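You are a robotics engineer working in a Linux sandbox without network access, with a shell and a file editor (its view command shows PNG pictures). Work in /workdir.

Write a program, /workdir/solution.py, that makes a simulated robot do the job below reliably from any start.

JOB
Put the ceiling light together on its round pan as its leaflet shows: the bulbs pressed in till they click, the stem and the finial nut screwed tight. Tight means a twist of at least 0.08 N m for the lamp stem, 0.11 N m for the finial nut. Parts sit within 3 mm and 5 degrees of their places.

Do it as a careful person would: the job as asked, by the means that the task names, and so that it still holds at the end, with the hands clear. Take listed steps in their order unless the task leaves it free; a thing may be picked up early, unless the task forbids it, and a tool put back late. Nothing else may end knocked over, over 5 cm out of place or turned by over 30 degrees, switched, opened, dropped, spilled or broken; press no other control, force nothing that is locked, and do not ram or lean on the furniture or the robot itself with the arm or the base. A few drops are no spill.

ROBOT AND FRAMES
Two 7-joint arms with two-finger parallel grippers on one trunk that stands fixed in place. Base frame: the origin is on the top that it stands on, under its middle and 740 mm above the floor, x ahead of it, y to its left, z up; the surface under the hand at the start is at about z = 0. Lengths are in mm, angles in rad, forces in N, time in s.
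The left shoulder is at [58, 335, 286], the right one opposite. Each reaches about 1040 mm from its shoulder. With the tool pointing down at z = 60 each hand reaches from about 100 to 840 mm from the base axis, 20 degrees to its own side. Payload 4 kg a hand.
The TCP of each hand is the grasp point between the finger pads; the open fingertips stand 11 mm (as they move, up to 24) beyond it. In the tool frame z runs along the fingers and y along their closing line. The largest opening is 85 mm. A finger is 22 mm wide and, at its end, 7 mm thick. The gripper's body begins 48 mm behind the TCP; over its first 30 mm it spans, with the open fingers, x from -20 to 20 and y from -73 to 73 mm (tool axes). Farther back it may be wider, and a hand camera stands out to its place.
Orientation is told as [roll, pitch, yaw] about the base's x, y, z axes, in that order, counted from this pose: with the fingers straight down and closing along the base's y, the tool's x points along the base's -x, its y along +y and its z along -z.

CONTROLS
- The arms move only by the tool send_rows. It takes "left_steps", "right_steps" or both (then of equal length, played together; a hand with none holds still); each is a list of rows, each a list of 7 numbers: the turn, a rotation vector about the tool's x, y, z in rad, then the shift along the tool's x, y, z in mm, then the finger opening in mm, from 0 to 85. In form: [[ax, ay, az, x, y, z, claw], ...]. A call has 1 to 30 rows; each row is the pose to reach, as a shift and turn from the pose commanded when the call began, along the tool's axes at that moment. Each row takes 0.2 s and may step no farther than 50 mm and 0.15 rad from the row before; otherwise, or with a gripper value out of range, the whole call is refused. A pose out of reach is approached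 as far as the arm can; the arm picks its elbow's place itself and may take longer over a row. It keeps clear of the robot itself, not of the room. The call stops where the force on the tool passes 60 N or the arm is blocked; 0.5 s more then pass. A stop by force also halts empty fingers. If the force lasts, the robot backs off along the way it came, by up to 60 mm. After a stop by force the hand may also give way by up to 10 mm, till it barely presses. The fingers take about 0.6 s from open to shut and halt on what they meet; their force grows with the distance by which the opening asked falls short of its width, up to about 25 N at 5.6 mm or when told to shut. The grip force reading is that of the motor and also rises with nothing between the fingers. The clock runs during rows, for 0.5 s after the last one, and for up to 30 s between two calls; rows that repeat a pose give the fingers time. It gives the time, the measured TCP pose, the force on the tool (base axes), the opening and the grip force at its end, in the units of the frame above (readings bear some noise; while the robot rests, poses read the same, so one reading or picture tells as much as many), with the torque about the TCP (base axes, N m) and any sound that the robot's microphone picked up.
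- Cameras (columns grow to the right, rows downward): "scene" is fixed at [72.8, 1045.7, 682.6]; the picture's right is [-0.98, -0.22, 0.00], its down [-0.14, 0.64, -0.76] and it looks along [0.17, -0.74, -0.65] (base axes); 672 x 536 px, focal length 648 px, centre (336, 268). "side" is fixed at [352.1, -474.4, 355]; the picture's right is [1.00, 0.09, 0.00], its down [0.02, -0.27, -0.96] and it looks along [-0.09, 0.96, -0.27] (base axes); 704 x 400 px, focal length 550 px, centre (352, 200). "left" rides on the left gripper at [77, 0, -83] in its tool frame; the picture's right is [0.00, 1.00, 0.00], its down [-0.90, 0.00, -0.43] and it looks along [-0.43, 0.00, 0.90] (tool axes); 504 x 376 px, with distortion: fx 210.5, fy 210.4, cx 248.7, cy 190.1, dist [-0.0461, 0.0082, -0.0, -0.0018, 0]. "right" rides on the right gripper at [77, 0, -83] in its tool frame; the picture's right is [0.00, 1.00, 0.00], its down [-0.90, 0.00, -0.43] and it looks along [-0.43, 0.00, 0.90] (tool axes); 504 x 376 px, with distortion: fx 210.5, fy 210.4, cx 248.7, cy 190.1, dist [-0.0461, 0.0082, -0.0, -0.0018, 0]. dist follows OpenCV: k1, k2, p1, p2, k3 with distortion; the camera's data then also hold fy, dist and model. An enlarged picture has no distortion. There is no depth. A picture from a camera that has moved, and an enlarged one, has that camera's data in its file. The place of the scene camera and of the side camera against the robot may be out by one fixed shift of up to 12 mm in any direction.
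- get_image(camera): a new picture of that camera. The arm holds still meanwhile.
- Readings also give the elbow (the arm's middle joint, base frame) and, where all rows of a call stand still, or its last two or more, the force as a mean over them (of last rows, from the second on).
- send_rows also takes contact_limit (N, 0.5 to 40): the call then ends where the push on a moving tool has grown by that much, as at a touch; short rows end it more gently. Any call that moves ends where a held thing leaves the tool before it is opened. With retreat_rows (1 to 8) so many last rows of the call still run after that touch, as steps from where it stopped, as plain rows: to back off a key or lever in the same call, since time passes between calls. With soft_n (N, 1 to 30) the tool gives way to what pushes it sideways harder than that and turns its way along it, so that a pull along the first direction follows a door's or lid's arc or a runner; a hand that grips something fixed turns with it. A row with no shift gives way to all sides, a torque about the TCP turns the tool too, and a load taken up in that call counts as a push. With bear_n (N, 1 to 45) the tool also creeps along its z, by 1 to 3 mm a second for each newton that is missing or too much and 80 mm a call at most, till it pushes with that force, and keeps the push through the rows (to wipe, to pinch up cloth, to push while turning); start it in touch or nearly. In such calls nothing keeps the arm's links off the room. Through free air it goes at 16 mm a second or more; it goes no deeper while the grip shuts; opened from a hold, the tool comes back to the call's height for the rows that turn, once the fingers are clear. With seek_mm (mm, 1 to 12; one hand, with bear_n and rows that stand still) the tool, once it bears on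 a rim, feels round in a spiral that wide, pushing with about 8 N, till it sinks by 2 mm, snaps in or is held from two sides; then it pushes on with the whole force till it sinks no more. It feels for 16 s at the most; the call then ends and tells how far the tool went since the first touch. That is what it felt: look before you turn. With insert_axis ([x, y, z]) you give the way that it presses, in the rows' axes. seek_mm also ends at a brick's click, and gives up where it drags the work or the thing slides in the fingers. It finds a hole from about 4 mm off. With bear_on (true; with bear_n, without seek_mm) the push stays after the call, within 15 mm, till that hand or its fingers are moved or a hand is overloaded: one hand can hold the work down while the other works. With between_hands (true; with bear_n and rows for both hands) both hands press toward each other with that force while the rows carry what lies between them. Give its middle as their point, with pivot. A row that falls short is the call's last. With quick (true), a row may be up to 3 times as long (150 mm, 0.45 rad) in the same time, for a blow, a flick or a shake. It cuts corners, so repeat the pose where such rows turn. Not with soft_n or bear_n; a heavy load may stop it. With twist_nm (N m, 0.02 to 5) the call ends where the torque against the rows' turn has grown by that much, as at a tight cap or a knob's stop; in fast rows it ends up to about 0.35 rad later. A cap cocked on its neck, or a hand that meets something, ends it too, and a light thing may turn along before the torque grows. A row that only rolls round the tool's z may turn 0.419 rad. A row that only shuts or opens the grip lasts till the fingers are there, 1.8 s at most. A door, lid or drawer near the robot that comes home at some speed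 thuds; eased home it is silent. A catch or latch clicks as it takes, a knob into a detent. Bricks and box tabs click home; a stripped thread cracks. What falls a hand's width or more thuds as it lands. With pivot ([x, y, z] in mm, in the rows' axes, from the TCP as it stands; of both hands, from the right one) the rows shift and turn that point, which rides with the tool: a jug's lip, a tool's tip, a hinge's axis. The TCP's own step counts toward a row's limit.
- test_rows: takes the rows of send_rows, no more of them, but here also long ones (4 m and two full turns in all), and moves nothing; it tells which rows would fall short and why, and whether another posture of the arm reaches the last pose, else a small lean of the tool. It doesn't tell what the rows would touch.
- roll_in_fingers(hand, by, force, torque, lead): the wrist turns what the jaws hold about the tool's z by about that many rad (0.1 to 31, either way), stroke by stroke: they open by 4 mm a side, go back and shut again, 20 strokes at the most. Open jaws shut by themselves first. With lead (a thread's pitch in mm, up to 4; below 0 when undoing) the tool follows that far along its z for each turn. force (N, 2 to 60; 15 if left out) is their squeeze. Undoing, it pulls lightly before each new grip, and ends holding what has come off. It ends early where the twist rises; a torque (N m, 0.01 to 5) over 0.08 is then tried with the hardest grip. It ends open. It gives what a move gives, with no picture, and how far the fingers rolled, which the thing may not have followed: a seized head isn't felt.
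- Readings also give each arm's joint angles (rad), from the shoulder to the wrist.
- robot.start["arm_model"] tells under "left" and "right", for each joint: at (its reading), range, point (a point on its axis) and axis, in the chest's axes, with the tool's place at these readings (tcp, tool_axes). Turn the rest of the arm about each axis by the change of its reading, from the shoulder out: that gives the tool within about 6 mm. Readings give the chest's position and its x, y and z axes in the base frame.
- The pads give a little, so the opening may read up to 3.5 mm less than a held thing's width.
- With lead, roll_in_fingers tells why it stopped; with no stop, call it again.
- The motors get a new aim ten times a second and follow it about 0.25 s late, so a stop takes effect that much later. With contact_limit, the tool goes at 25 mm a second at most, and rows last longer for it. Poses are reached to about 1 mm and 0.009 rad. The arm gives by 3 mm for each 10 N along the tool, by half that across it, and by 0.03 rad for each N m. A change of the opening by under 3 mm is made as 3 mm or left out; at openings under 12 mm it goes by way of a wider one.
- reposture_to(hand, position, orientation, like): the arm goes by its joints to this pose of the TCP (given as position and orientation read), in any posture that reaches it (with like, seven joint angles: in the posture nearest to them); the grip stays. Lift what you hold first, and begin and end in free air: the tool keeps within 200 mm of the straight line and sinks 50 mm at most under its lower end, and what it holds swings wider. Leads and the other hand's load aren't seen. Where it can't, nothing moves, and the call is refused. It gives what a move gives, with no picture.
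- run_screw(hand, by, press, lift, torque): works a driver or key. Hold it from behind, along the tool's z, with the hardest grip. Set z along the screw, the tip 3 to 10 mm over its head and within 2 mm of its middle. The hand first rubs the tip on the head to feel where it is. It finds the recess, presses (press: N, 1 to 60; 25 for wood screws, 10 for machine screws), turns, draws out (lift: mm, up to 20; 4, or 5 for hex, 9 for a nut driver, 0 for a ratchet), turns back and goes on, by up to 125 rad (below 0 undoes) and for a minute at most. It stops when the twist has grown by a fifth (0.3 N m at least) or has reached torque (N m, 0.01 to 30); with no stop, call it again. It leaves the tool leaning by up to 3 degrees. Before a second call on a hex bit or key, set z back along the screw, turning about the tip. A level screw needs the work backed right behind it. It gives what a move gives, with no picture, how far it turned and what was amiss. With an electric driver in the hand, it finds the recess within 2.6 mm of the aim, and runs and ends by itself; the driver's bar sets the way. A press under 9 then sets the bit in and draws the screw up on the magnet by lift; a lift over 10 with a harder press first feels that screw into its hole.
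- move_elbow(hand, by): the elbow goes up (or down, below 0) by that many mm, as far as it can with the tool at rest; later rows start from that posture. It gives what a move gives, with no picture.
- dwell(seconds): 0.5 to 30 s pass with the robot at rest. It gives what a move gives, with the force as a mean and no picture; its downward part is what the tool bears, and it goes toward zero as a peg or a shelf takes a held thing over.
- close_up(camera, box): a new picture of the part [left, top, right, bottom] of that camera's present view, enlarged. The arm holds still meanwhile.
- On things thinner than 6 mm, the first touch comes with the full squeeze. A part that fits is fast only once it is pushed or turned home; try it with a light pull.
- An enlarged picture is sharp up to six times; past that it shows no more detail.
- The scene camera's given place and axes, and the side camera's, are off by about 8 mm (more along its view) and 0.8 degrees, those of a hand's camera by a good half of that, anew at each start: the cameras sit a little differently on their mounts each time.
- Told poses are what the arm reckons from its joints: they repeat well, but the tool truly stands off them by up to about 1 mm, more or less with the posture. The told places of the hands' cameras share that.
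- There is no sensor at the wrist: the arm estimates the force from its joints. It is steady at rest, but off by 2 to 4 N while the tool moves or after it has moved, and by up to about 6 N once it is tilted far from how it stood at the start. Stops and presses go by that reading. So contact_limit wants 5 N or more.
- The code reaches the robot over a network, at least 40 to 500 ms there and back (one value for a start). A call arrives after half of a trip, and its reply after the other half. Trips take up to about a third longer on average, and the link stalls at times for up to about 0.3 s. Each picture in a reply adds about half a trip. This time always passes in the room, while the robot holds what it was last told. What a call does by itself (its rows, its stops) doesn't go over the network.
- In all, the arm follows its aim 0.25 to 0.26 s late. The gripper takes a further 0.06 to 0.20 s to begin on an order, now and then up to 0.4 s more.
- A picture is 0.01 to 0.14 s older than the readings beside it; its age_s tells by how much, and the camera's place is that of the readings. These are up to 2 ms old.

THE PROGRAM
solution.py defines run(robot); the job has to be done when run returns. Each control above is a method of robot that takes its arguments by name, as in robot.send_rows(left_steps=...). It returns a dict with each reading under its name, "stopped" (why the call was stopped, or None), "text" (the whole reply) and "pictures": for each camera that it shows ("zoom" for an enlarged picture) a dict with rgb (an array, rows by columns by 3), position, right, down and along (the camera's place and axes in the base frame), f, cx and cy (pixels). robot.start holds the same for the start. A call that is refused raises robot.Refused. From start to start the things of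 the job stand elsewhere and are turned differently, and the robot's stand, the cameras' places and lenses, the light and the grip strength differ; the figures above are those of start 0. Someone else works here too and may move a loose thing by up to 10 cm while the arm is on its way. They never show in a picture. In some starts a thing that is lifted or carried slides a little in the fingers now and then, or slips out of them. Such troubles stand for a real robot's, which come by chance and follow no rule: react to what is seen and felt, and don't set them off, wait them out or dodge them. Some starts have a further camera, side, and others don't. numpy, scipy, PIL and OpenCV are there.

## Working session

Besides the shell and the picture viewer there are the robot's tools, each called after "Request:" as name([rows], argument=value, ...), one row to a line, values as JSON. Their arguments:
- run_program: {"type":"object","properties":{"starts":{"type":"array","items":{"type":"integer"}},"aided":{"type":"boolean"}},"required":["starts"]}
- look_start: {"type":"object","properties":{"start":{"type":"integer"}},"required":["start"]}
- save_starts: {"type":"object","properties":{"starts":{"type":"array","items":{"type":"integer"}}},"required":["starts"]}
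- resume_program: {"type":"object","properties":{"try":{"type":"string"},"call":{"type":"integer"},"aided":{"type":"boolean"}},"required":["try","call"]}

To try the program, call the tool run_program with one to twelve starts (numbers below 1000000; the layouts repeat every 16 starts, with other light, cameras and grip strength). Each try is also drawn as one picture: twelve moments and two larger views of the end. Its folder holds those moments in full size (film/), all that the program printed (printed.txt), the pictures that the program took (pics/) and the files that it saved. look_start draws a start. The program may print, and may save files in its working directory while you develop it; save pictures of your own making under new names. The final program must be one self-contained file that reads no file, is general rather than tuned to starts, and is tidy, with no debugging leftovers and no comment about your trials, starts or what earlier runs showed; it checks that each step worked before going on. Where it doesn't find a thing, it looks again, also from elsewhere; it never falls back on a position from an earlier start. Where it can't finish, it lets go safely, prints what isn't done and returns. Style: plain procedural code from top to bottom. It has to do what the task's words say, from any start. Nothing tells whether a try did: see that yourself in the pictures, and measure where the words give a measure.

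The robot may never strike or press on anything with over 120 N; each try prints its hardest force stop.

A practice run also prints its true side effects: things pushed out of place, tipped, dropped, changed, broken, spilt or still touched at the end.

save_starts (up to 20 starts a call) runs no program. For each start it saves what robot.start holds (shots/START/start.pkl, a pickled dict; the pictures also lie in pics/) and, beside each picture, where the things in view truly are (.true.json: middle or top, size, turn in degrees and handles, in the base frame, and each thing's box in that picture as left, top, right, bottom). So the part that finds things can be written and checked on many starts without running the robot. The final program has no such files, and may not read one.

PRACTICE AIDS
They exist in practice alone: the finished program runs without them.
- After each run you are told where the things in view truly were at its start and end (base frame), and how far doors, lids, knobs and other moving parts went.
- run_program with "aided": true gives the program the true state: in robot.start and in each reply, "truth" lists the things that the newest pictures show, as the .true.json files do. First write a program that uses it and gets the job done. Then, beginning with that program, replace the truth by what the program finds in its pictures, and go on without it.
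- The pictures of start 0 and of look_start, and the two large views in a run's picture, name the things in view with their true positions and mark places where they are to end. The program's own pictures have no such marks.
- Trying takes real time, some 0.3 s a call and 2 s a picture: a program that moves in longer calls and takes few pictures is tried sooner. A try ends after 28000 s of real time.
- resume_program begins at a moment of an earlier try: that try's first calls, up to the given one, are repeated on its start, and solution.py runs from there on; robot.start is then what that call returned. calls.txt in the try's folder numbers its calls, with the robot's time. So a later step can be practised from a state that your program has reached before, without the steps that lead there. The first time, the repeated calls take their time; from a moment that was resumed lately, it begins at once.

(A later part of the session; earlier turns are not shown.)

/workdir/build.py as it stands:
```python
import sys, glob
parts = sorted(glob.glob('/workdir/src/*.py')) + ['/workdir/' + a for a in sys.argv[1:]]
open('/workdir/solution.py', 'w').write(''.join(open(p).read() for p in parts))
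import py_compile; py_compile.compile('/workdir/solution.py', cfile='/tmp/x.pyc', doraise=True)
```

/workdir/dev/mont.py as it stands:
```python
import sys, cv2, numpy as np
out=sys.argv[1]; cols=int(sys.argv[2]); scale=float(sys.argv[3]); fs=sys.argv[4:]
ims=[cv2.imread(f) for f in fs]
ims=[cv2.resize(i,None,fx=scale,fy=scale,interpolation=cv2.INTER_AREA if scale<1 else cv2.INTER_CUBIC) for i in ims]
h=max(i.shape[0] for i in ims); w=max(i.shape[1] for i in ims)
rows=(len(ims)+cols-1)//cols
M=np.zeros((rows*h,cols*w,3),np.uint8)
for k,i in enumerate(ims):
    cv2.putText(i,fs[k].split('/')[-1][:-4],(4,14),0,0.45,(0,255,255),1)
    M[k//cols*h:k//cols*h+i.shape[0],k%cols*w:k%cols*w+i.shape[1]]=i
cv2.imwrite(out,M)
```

View /workdir/view/m12.png

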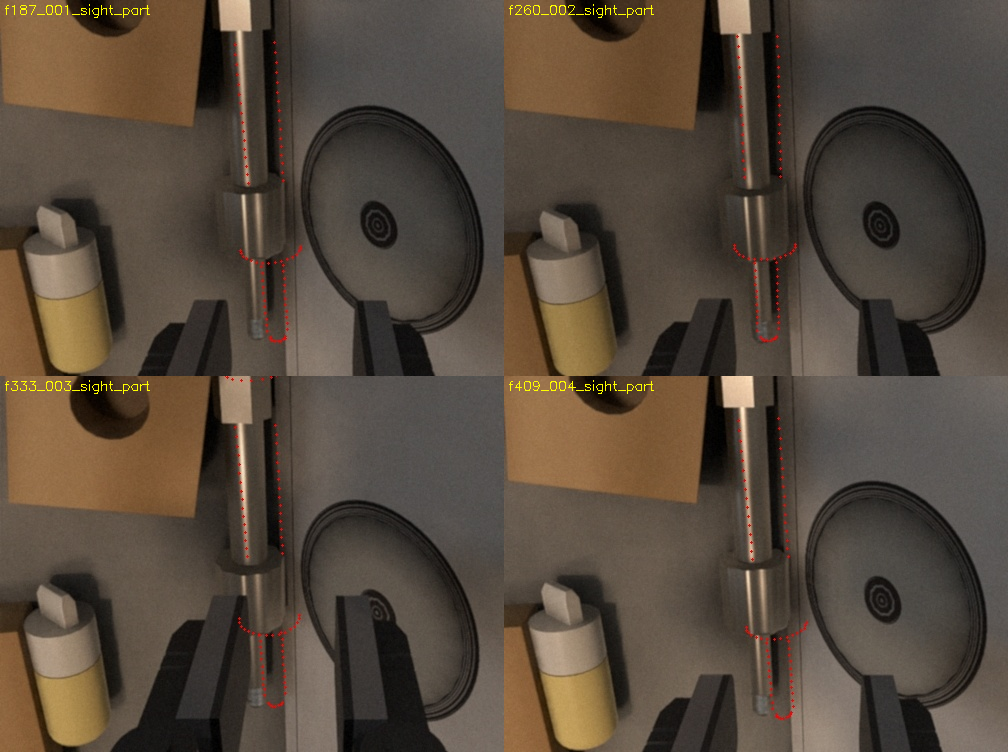

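```bash
cd /workdir && grep -n "sight_part" runs/039_start188/log.txt | head -20; sed -n 290,315p runs/039_start188/log.txt; sed -n 76,92p runs/039_start189/log.txt; python3 dev/mont.py view/m12.png 2 1 runs/039_start188/f212_039_sight_part.jpg $(ls runs/039_start188/f2[89]*sight_part.jpg | head -1) $(ls runs/039_start189/f*sight_part.jpg | head -2)
```

```text
78:      fit f098_000_sight_part share 0.96 [210.5, -233.8, 0.8] [-0.1, 0.1, 0.9] moved [-0.2, -0.2, -0.9]
114:      fit f125_012_sight_part share 0.89 [309.1, 33.6, 8.5] [0.0, 0.2, -85.1] moved [-0.6, -0.6, 0.5]
130:      fit f137_013_sight_part share 0.95 [493.9, -94.3, 10.7] [43.8, -81.6, 41.6] moved [-0.0, 0.4, 1.1]
184:      fit f176_026_sight_part share 0.97 [419.7, -352.5, 10.6] [-101.7, -42.7, -103.0] moved [0.5, 0.4, -1.0]
234:      fit f212_039_sight_part share 0.91 [362.9, -192.7, 11.9] [-19.6, -119.1, -119.1] moved [0.1, -0.8, 1.7]
294:      fit f290_040_sight_part share 0.85 [364.0, -192.4, 12.2] [-22.2, -117.5, -117.7] moved [1.2, -0.4, 2.6]
312:      fit f305_041_sight_part share 0.90 [283.0, -155.4, 11.1] [69.5, 85.7, 103.3] moved [0.1, -0.2, 0.6]
370:      fit f349_054_sight_part share 0.78 [477.7, -29.7, 6.4] [-0.1, 0.0, 0.0] moved [0.1, 0.0, -0.4]
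430:      fit f428_055_sight_part share 0.81 [476.4, -28.3, 6.4] [0.0, 0.2, -0.0] moved [-0.8, 0.4, -0.5]
479:      fit f470_061_sight_part share 0.97 [304.8, 265.4, -0.1] [-0.0, -0.0, -0.0] moved [-0.7, -0.2, -1.2]
507:      fit f492_069_sight_part share 0.81 [308.8, 31.4, 7.9] [-0.1, -0.0, -41.8] moved [-0.2, 0.2, -0.0]
517:      fit f500_070_sight_part share 0.88 [468.2, 42.6, 0.2] [0.0, -0.0, -0.0] moved [-0.6, -1.0, -2.3]
538:      fit f516_078_sight_part share 0.72 [308.8, 31.8, 126.4] [0.0, -0.0, -6.8] moved [0.4, 0.3, 0.5]
544:      fit f520_079_sight_part share 0.87 [476.9, 164.1, 12.5] [71.3, -55.2, 11.4] moved [-0.4, -1.0, -2.6]
   #286 485.7 send l [261.3, 699.8, 329.4] [0.0, 0.0, -2.24] w68.4 F[-0.5, -2.2, 0.4] q3 0.7 q7 0.4  
   #287 489.7 send l [313.9, 269.3, 329.3] [-0.0, 0.0, -2.98] w68.4 F[0.1, -0.9, 2.1] q3 -0.1 q7 -0.4  
   #288 493.6 send l [364.8, -162.8, 329.2] [-0.0, 0.01, 3.1] w68.4 F[0.8, 1.3, 0.9] q3 -0.3 q7 -1.1  
   #289 495.6 send l [365.2, -161.4, 88.2] [-0.0, 0.0, 3.1] w68.4 F[1.3, -0.7, 1.4] q3 -0.3 q7 -1.1  
      fit f290_040_sight_part share 0.85 [364.0, -192.4, 12.2] [-22.2, -117.5, -117.7] moved [1.2, -0.4, 2.6]
   #291 497.5 send l [365.6, -162.0, 85.4] [0.0, -0.0, 3.1] w68.4 F[0.4, 1.6, 0.9] q3 -0.3 q7 -1.1  
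   #292 502.4 send{'contact_limit': 6} l [365.2, -162.9, 20.7] [0.0, -0.0, 3.1] w68.4 F[0.6, 0.7, 1.3] q3 -0.2 q7 -1.1  
   #293 504.1 send l [365.3, -162.6, 20.9] [0.0, 0.0, 3.1] w60.7 F[-1.2, -1.7, 2.7] q3 -0.2 q7 -1.1  
   #294 504.8 send l [365.4, -161.8, 65.0] [0.0, 0.0, 3.1] w60.7 F[0.5, -0.4, -1.1] q3 -0.3 q7 -1.1  
== put_down ['left'] after call 294
   #295 507.9 send l [310.4, -140.1, 158.7] [-0.0, 0.0, 2.09] w60.7 F[0.0, -0.4, 0.6] q3 -0.6 q7 -0.3  
   #296 509.0 send l [310.1, -140.8, 49.2] [-0.0, 0.0, 2.1] w60.7 F[1.0, -0.2, 1.6] q3 -0.5 q7 -0.4  
   #297 512.2 send{'contact_limit': 6} l [310.8, -140.5, 20.6] [-0.0, -0.0, 2.1] w60.7 F[-0.4, -1.1, 2.2] q3 -0.4 q7 -0.4 stopped in row 13 (left hand): touch 
   #298 513.6 send l [310.8, -140.5, 20.5] [-0.0, 0.0, 2.1] w68.9 F[-0.2, -1.3, 1.2] q3 -0.4 q7 -0.4  
   #299 514.5 send l [310.6, -140.4, 81.5] [-0.0, 0.0, 2.1] w68.9 F[1.5, 1.1, 1.0] q3 -0.5 q7 -0.4  
== pick ['bulb'] after call 299
   plan bulb [283.7, -155.2, 10.5] [52.4, 90.7, 90.7]: cost 0.08 left width 21.0 spot None
   #300 516.0 send l [310.3, -140.3, 80.0] [-0.0, 0.0, 2.1] w28.8 F[1.3, 0.6, 0.5] q3 -0.5 q7 -0.4  
   #301 519.7 send l [301.0, -144.5, 158.5] [0.0, 0.0, 0.52] w28.8 F[0.4, -0.3, 0.7] q3 -0.9 q7 1.0  
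   #302 521.1 send l [301.2, -143.6, 299.7] [-0.0, 0.0, 0.52] w28.8 F[1.2, 1.6, 1.1] q3 -1.0 q7 1.1  
   #303 524.4 repo l [301.8, -145.1, 300.0] [0.0, -0.0, 0.52] w28.8 F[0.4, -0.4, 1.4] q3 0.0 q7 1.5  
   #304 526.0 send l [301.9, -144.9, 95.5] [0.0, -0.0, 0.52] w28.8 F[-0.4, -0.7, -0.8] q3 0.0 q7 1.5  
      fit f305_041_sight_part share 0.90 [283.0, -155.4, 11.1] [69.5, 85.7, 103.3] moved [0.1, -0.2, 0.6]
   #306 527.3 send l [301.1, -145.2, 92.2] [-0.0, 0.0, 0.53] w28.8 F[0.4, -0.5, 2.3] q3 0.0 q7 1.5  
   #307 532.2 send{'contact_limit': 6} l [301.6, -145.5, 26.2] [0.0, 0.0, 0.53] w28.8 F[0.2, -0.9, -0.2] q3 0.0 q7 1.5  
   #308 533.4 send l [301.5, -145.5, 26.1] [0.0, 0.0, 0.53] w20.9 F[0.3, -0.9, -0.2] q3 0.0 q7 1.5  
   #96 165.4 send l [259.7, 701.5, 329.7] [0.0, 0.0, -2.24] w35.5 F[-1.0, 0.7, 1.6] q3 -0.3 q7 0.1  
   #97 170.9 send l [288.2, 207.1, 329.6] [-0.0, 0.0, 1.51] w35.5 F[0.4, -0.8, 0.3] q3 -0.9 q7 1.4  
   #98 171.9 send l [288.4, 206.9, 379.9] [-0.0, 0.0, 1.51] w35.5 F[0.4, 0.5, 0.6] q3 -0.9 q7 1.4  
   #99 175.2 repo l [288.7, 206.5, 380.3] [-0.01, -0.0, 1.52] w35.5 F[0.6, 0.3, 1.0] q3 -0.2 q7 1.2  
   #100 180.1 send l [275.0, -265.8, 329.7] [0.0, -0.0, -0.16] w35.5 F[0.4, -0.2, 0.6] q3 -0.5 q7 2.0  
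   #101 181.9 send l [274.3, -265.1, 119.5] [0.0, -0.0, -0.16] w35.5 F[0.0, -1.6, 1.2] q3 -0.5 q7 1.8  
      fit f102_000_sight_part share 0.97 [273.9, -267.1, 3.7] [-0.4, 0.2, 140.6] moved [-0.2, -0.1, 1.1]
   #103 183.0 send l [273.5, -267.1, 116.0] [0.0, -0.0, -0.16] w35.5 F[0.0, 0.5, 0.2] q3 -0.5 q7 1.8  
   #104 188.0 send{'contact_limit': 6} l [274.2, -267.3, 50.8] [0.0, -0.0, -0.16] w35.5 F[-0.1, -0.4, 0.8] q3 -0.5 q7 1.8  
   #105 189.8 send l [274.3, -267.1, 50.8] [-0.01, -0.0, -0.16] w0.0 F[-0.2, -0.2, 0.6] q3 -0.5 q7 1.8  
   #106 191.3 send l [274.3, -267.1, 50.7] [-0.01, -0.0, -0.16] w43.5 F[-0.3, -0.2, 0.6] q3 -0.5 q7 1.8  
!! TROUBLE in pick: the left hand didn't get hold of the reflector
== take_stock [] after call 106
   #107 192.3 send l [274.1, -266.8, 110.7] [-0.01, -0.0, -0.16] w43.5 F[-0.2, 0.0, 0.4] q3 -0.5 q7 1.8  
   #108 197.6 send l [290.5, 205.7, 330.0] [0.0, 0.0, 1.52] w43.5 F[-0.5, 1.0, 1.3] q3 -0.2 q7 1.2  
   #109 203.4 send l [264.9, 700.7, 329.8] [-0.0, -0.0, -2.24] w43.5 F[1.1, 0.0, 1.3] q3 0.6 q7 0.3  
   #110 204.2 send l [259.2, 699.9, 329.2] [-0.0, -0.0, -2.25] w43.5 F[1.1, 0.3, 1.8] q3 0.6 q7 0.4  
```

View /workdir/view/m12.png

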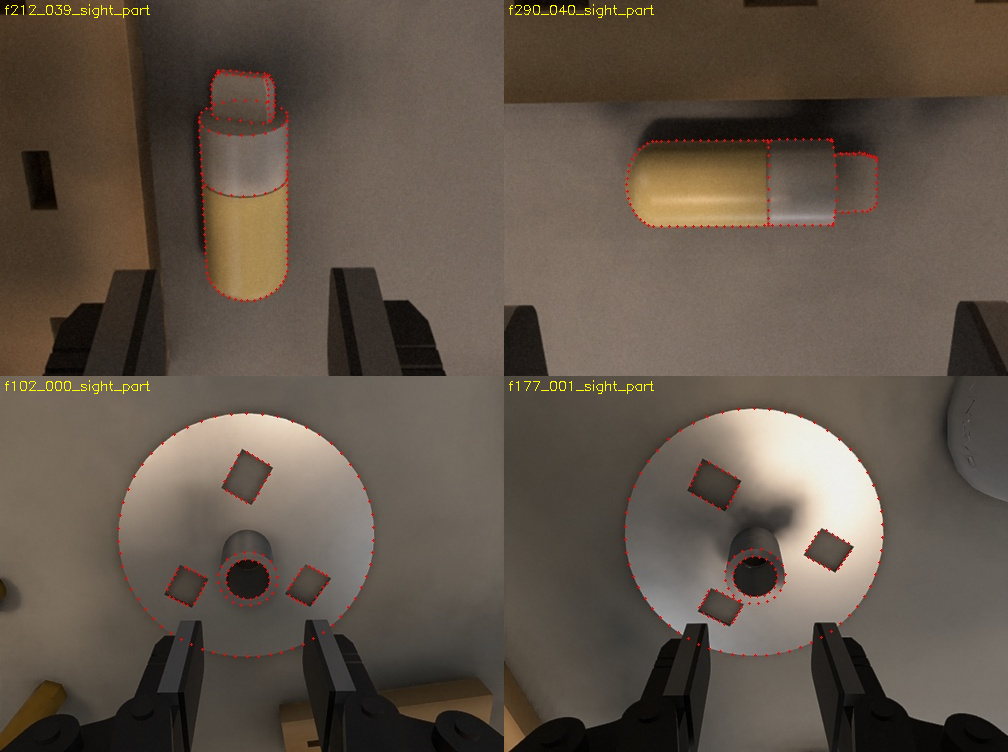

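```bash
cd /workdir && python3 build.py && awk 'length>128 {print FILENAME": "FNR": "length}' src/*.py; python3 -m pyflakes solution.py 2>&1 | head; python3 - <<'E'
import ast,re
src=open('/workdir/solution.py').read()
t=ast.parse(src)
names=[n.name for n in t.body if isinstance(n,(ast.FunctionDef,ast.ClassDef))]
for n in t.body:
    if isinstance(n,ast.Assign):
        for x in ast.walk(n.targets[0]):
            if isinstance(x,ast.Name): names.append(x.id)
for n in names:
    if len(re.findall(r'\b'+n+r'\b',src))<2: print('unused',n)
print(len(src), src.count('\n'))
import collections
print(collections.Counter(len(l)//10*10 for l in src.split('\n')))
E
grep -n "MAP" -A9 runs/039_start189/log.txt | grep reflector
```

```text
src/e_parts.py: 7: 131
src/f_survey.py: 48: 132
src/h_plan.py: 15: 133
src/h_plan.py: 16: 130
src/h_plan.py: 113: 131
src/h_plan.py: 124: 129
src/i_steps.py: 80: 136
src/i_steps.py: 86: 130
src/i_steps.py: 142: 130
python3.13: No module named pyflakes
74260 1539
Counter({0: 360, 20: 189, 30: 140, 40: 107, 70: 105, 80: 104, 90: 98, 60: 92, 100: 82, 50: 79, 10: 76, 110: 65, 120: 35, 130: 8})
66-      reflector [274.8, -265.4, 22.6] 
74-== pick ['reflector'] after call 95
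128-      reflector [215.2, -283.0, 22.0] 
136-== pick ['reflector'] after call 172
```

```bash
cd /workdir && cp -r src /tmp/src_039 && awk 'length>120 {print FILENAME":"FNR":"$0}' src/*.py; cat dev/ed.py
```

```text
src/b_motion.py:115:    """How far the arm is from its limits and from the parked other arm at each pose: 1 is ample, under 0 is out of reach."""
src/e_parts.py:7:STEM = [(0, 7.6), (13.8, 7.6), (13.8, 5.95), (61, 5.95), (61, 10.7), (85, 10.7), (85, 3.95), (122.5, 3.95), (122.5, 3), (124.2, 3)]
src/e_parts.py:78:    edges = [flanks(BULB[:2], eye, 2), crown_outline(eye), circle(10.5, 10.8, 24), circle(10.5, 26.3, 24), blade_outline(eye)]
src/e_parts.py:112:# Per kind: its outline and profile, and the least score of a find; gripped upright, its width and how far down the tips go.
src/f_survey.py:18:    return cv2.warpPerspective(image, plan_to_pixels(view, z), PLAN[::-1], flags=cv2.WARP_INVERSE_MAP | cv2.INTER_LINEAR)
src/f_survey.py:48:    return cv2.transform(np.log(view["colour"] + 4) - view["table"], np.array([[1 / 3, 1 / 3, 1 / 3], [1, 0, -1], [-0.6, 1, -0.4]]))
src/f_survey.py:60:    np.add.at(kernel, tuple((np.rint(outline[:, :2] / CELL).astype(int) + half).T), np.stack([np.cos(angle), np.sin(angle)], 1))
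src/f_survey.py:150:                pose, _ = fit_part(near, outline_of, pose, pose @ frame(half * EZ), (3, 3, 5), (0.1, 0.1, 0), (6, 4, 3, 2))
src/f_survey.py:163:        found.append(search_part(near, leaflet_outline, [pose], grid(steps(4, 2), steps(60, 2), [0]) @ pose[:3, :3].T, 1.5))
src/g_world.py:9:        edges = placed(pose, unhidden([placed(inverse(pose), edges)], PARTS[kind]["profile"], apply(inverse(pose), eye)))
src/g_world.py:51:    return raised(ROOM["clutter"], lamp_points() + [part_points(*other.values()) for other in LOOSE if other is not thing])
src/h_plan.py:15:    for low, high in (((-6, w, t - 3), (6, w + 7, t)), ((-11, w, t - 37), (11, w + 7, t - 3)), ((-8, w, t - 42), (8, w + 13, t - 7)),
src/h_plan.py:16:                      ((-14, w, t - 56), (14, w + 31, t - 42)), ((-20, 0, -100), (20, 70, -52)), ((-38, 0, -200), (38, 38, -100)),
src/h_plan.py:80:            tips = rolled(np.eye(4), roll) @ inverse(lying(np.zeros(3), 0)) @ pointing_down(vec(anchor, 0, z), side, lean)
src/h_plan.py:113:        return [backed(lying(place + LYING[kind]["rest"] * EZ, a), length_of(kind) / 2) for place in places for a in all_round(12)]
src/h_plan.py:124:        total.append([relay + strain(arm, shifted(ROOM["pan"] @ seats("stem")[0] @ grips, shift), 60).min() for shift in shifts])
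src/h_plan.py:132:    """The cost, hand, grip and width for taking the part, and the spot to put it first if it can't be fitted from there."""
src/h_plan.py:144:        there = np.array([cost(hand, np.array(spots)[:, None] @ grips, widths, heights) for hand in HANDS]).transpose(1, 0, 2)
src/i_steps.py:21:        move(robot, hand, *way_to(hand, at_height(AIM[hand], z)), *[within_reach(hand, at_height(pose, z)) for pose in leg])
src/i_steps.py:61:    return look(robot, hand, middle(kind, pose), 20 + 1.2 * max(2 * radius_of(kind), length_of(kind) * (kind != "stem" or 0.7)))
src/i_steps.py:80:            start, _ = search_part([view], outline_of, [turned_about(pose, about, EZ * (end + a)) for a in steps(0.2, 0.05)], wide, 3.0)
src/i_steps.py:86:        pose, _ = search_part([view], outline_of, [rolled(pose, a) for a in steps(0.1 * (kind == "reflector"), 0.025)], wide, 3.0)
src/i_steps.py:99:    """Measures how the held part sits in the fingers; the other hand's camera, as viewer, tells only how it is turned."""
src/i_steps.py:114:    shifts = grid(steps(7.5, 0.75), steps(3 * bool(viewer), 1), np.arange(-6, 7 if viewer else 21, 0.75)) @ tool[:3, :3].T
src/i_steps.py:130:    """Measures the pan's pose, most exactly about the spot (in the pan's frame); its height only while the sockets show."""
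src/i_steps.py:133:    views = [look(robot, hand, apply(pan, 0.6 * spot[2] * EZ), 230), look(robot, hand, apply(pan, spot), 110 - spot[2] / 2)]
src/i_steps.py:134:    pan, _ = search_part(views[:1], lambda eye: seen_of(solids, hiding, eye), [rolled(pan, a) for a in steps(0.15, 0.025)],
src/i_steps.py:137:    pan, share = fit_part(views[:1], lambda eye: seen_of(solids, hiding, eye), pan, pan, (2, 2, rise), (0, 0, 0.03), (4, 3, 2))
src/i_steps.py:142:    ROOM["pan"], _ = fit_part(views, lambda eye: seen_of(solids, hiding, eye), pan, pan, (1, 1, rise), (0, 0, 0.01), (6, 4, 3, 2))
src/i_steps.py:218:    poses = {arm: np.array([pointing_down(place, SIDE[arm] * np.pi / 2, np.pi / 4) for place in places]) for arm in HANDS}
src/i_steps.py:260:    total += sum(cost(taker, shifted(held @ grips, back * held[:3, 2]), widths[0] + PLAY, heights, 0) for back in (0, 70))
src/i_steps.py:308:        ROOM["pan"], _ = fit_part([view], slots_outline, ROOM["pan"], ROOM["pan"], (1, 1, 0.5), (0, 0, 0.015), (4, 3, 2))
src/i_steps.py:361:        reply = take_readings(robot.roll_in_fingers(hand=hand, by=1.5, force=20, lead=1.5, torque=SCREWED[kind]["torque"]))
src/j_run.py:14:        LENS[hand] = {"size": vec(*picture["rgb"].shape[1::-1]), "centre": vec(picture["cx"], picture["cy"]), "f": picture["f"]}
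def sub(p, *pairs):
    p = '/workdir/' + p; s = open(p).read()
    for a, b in zip(pairs[::2], pairs[1::2]):
        assert a in s, (p, a); s = s.replace(a, b)
    open(p, 'w').write(s)
def between(p, a, b, new):
    p = '/workdir/' + p; s = open(p).read(); i = s.index(a); j = s.index(b, i) if b else len(s)
    open(p, 'w').write(s[:i] + new + s[j:])
```

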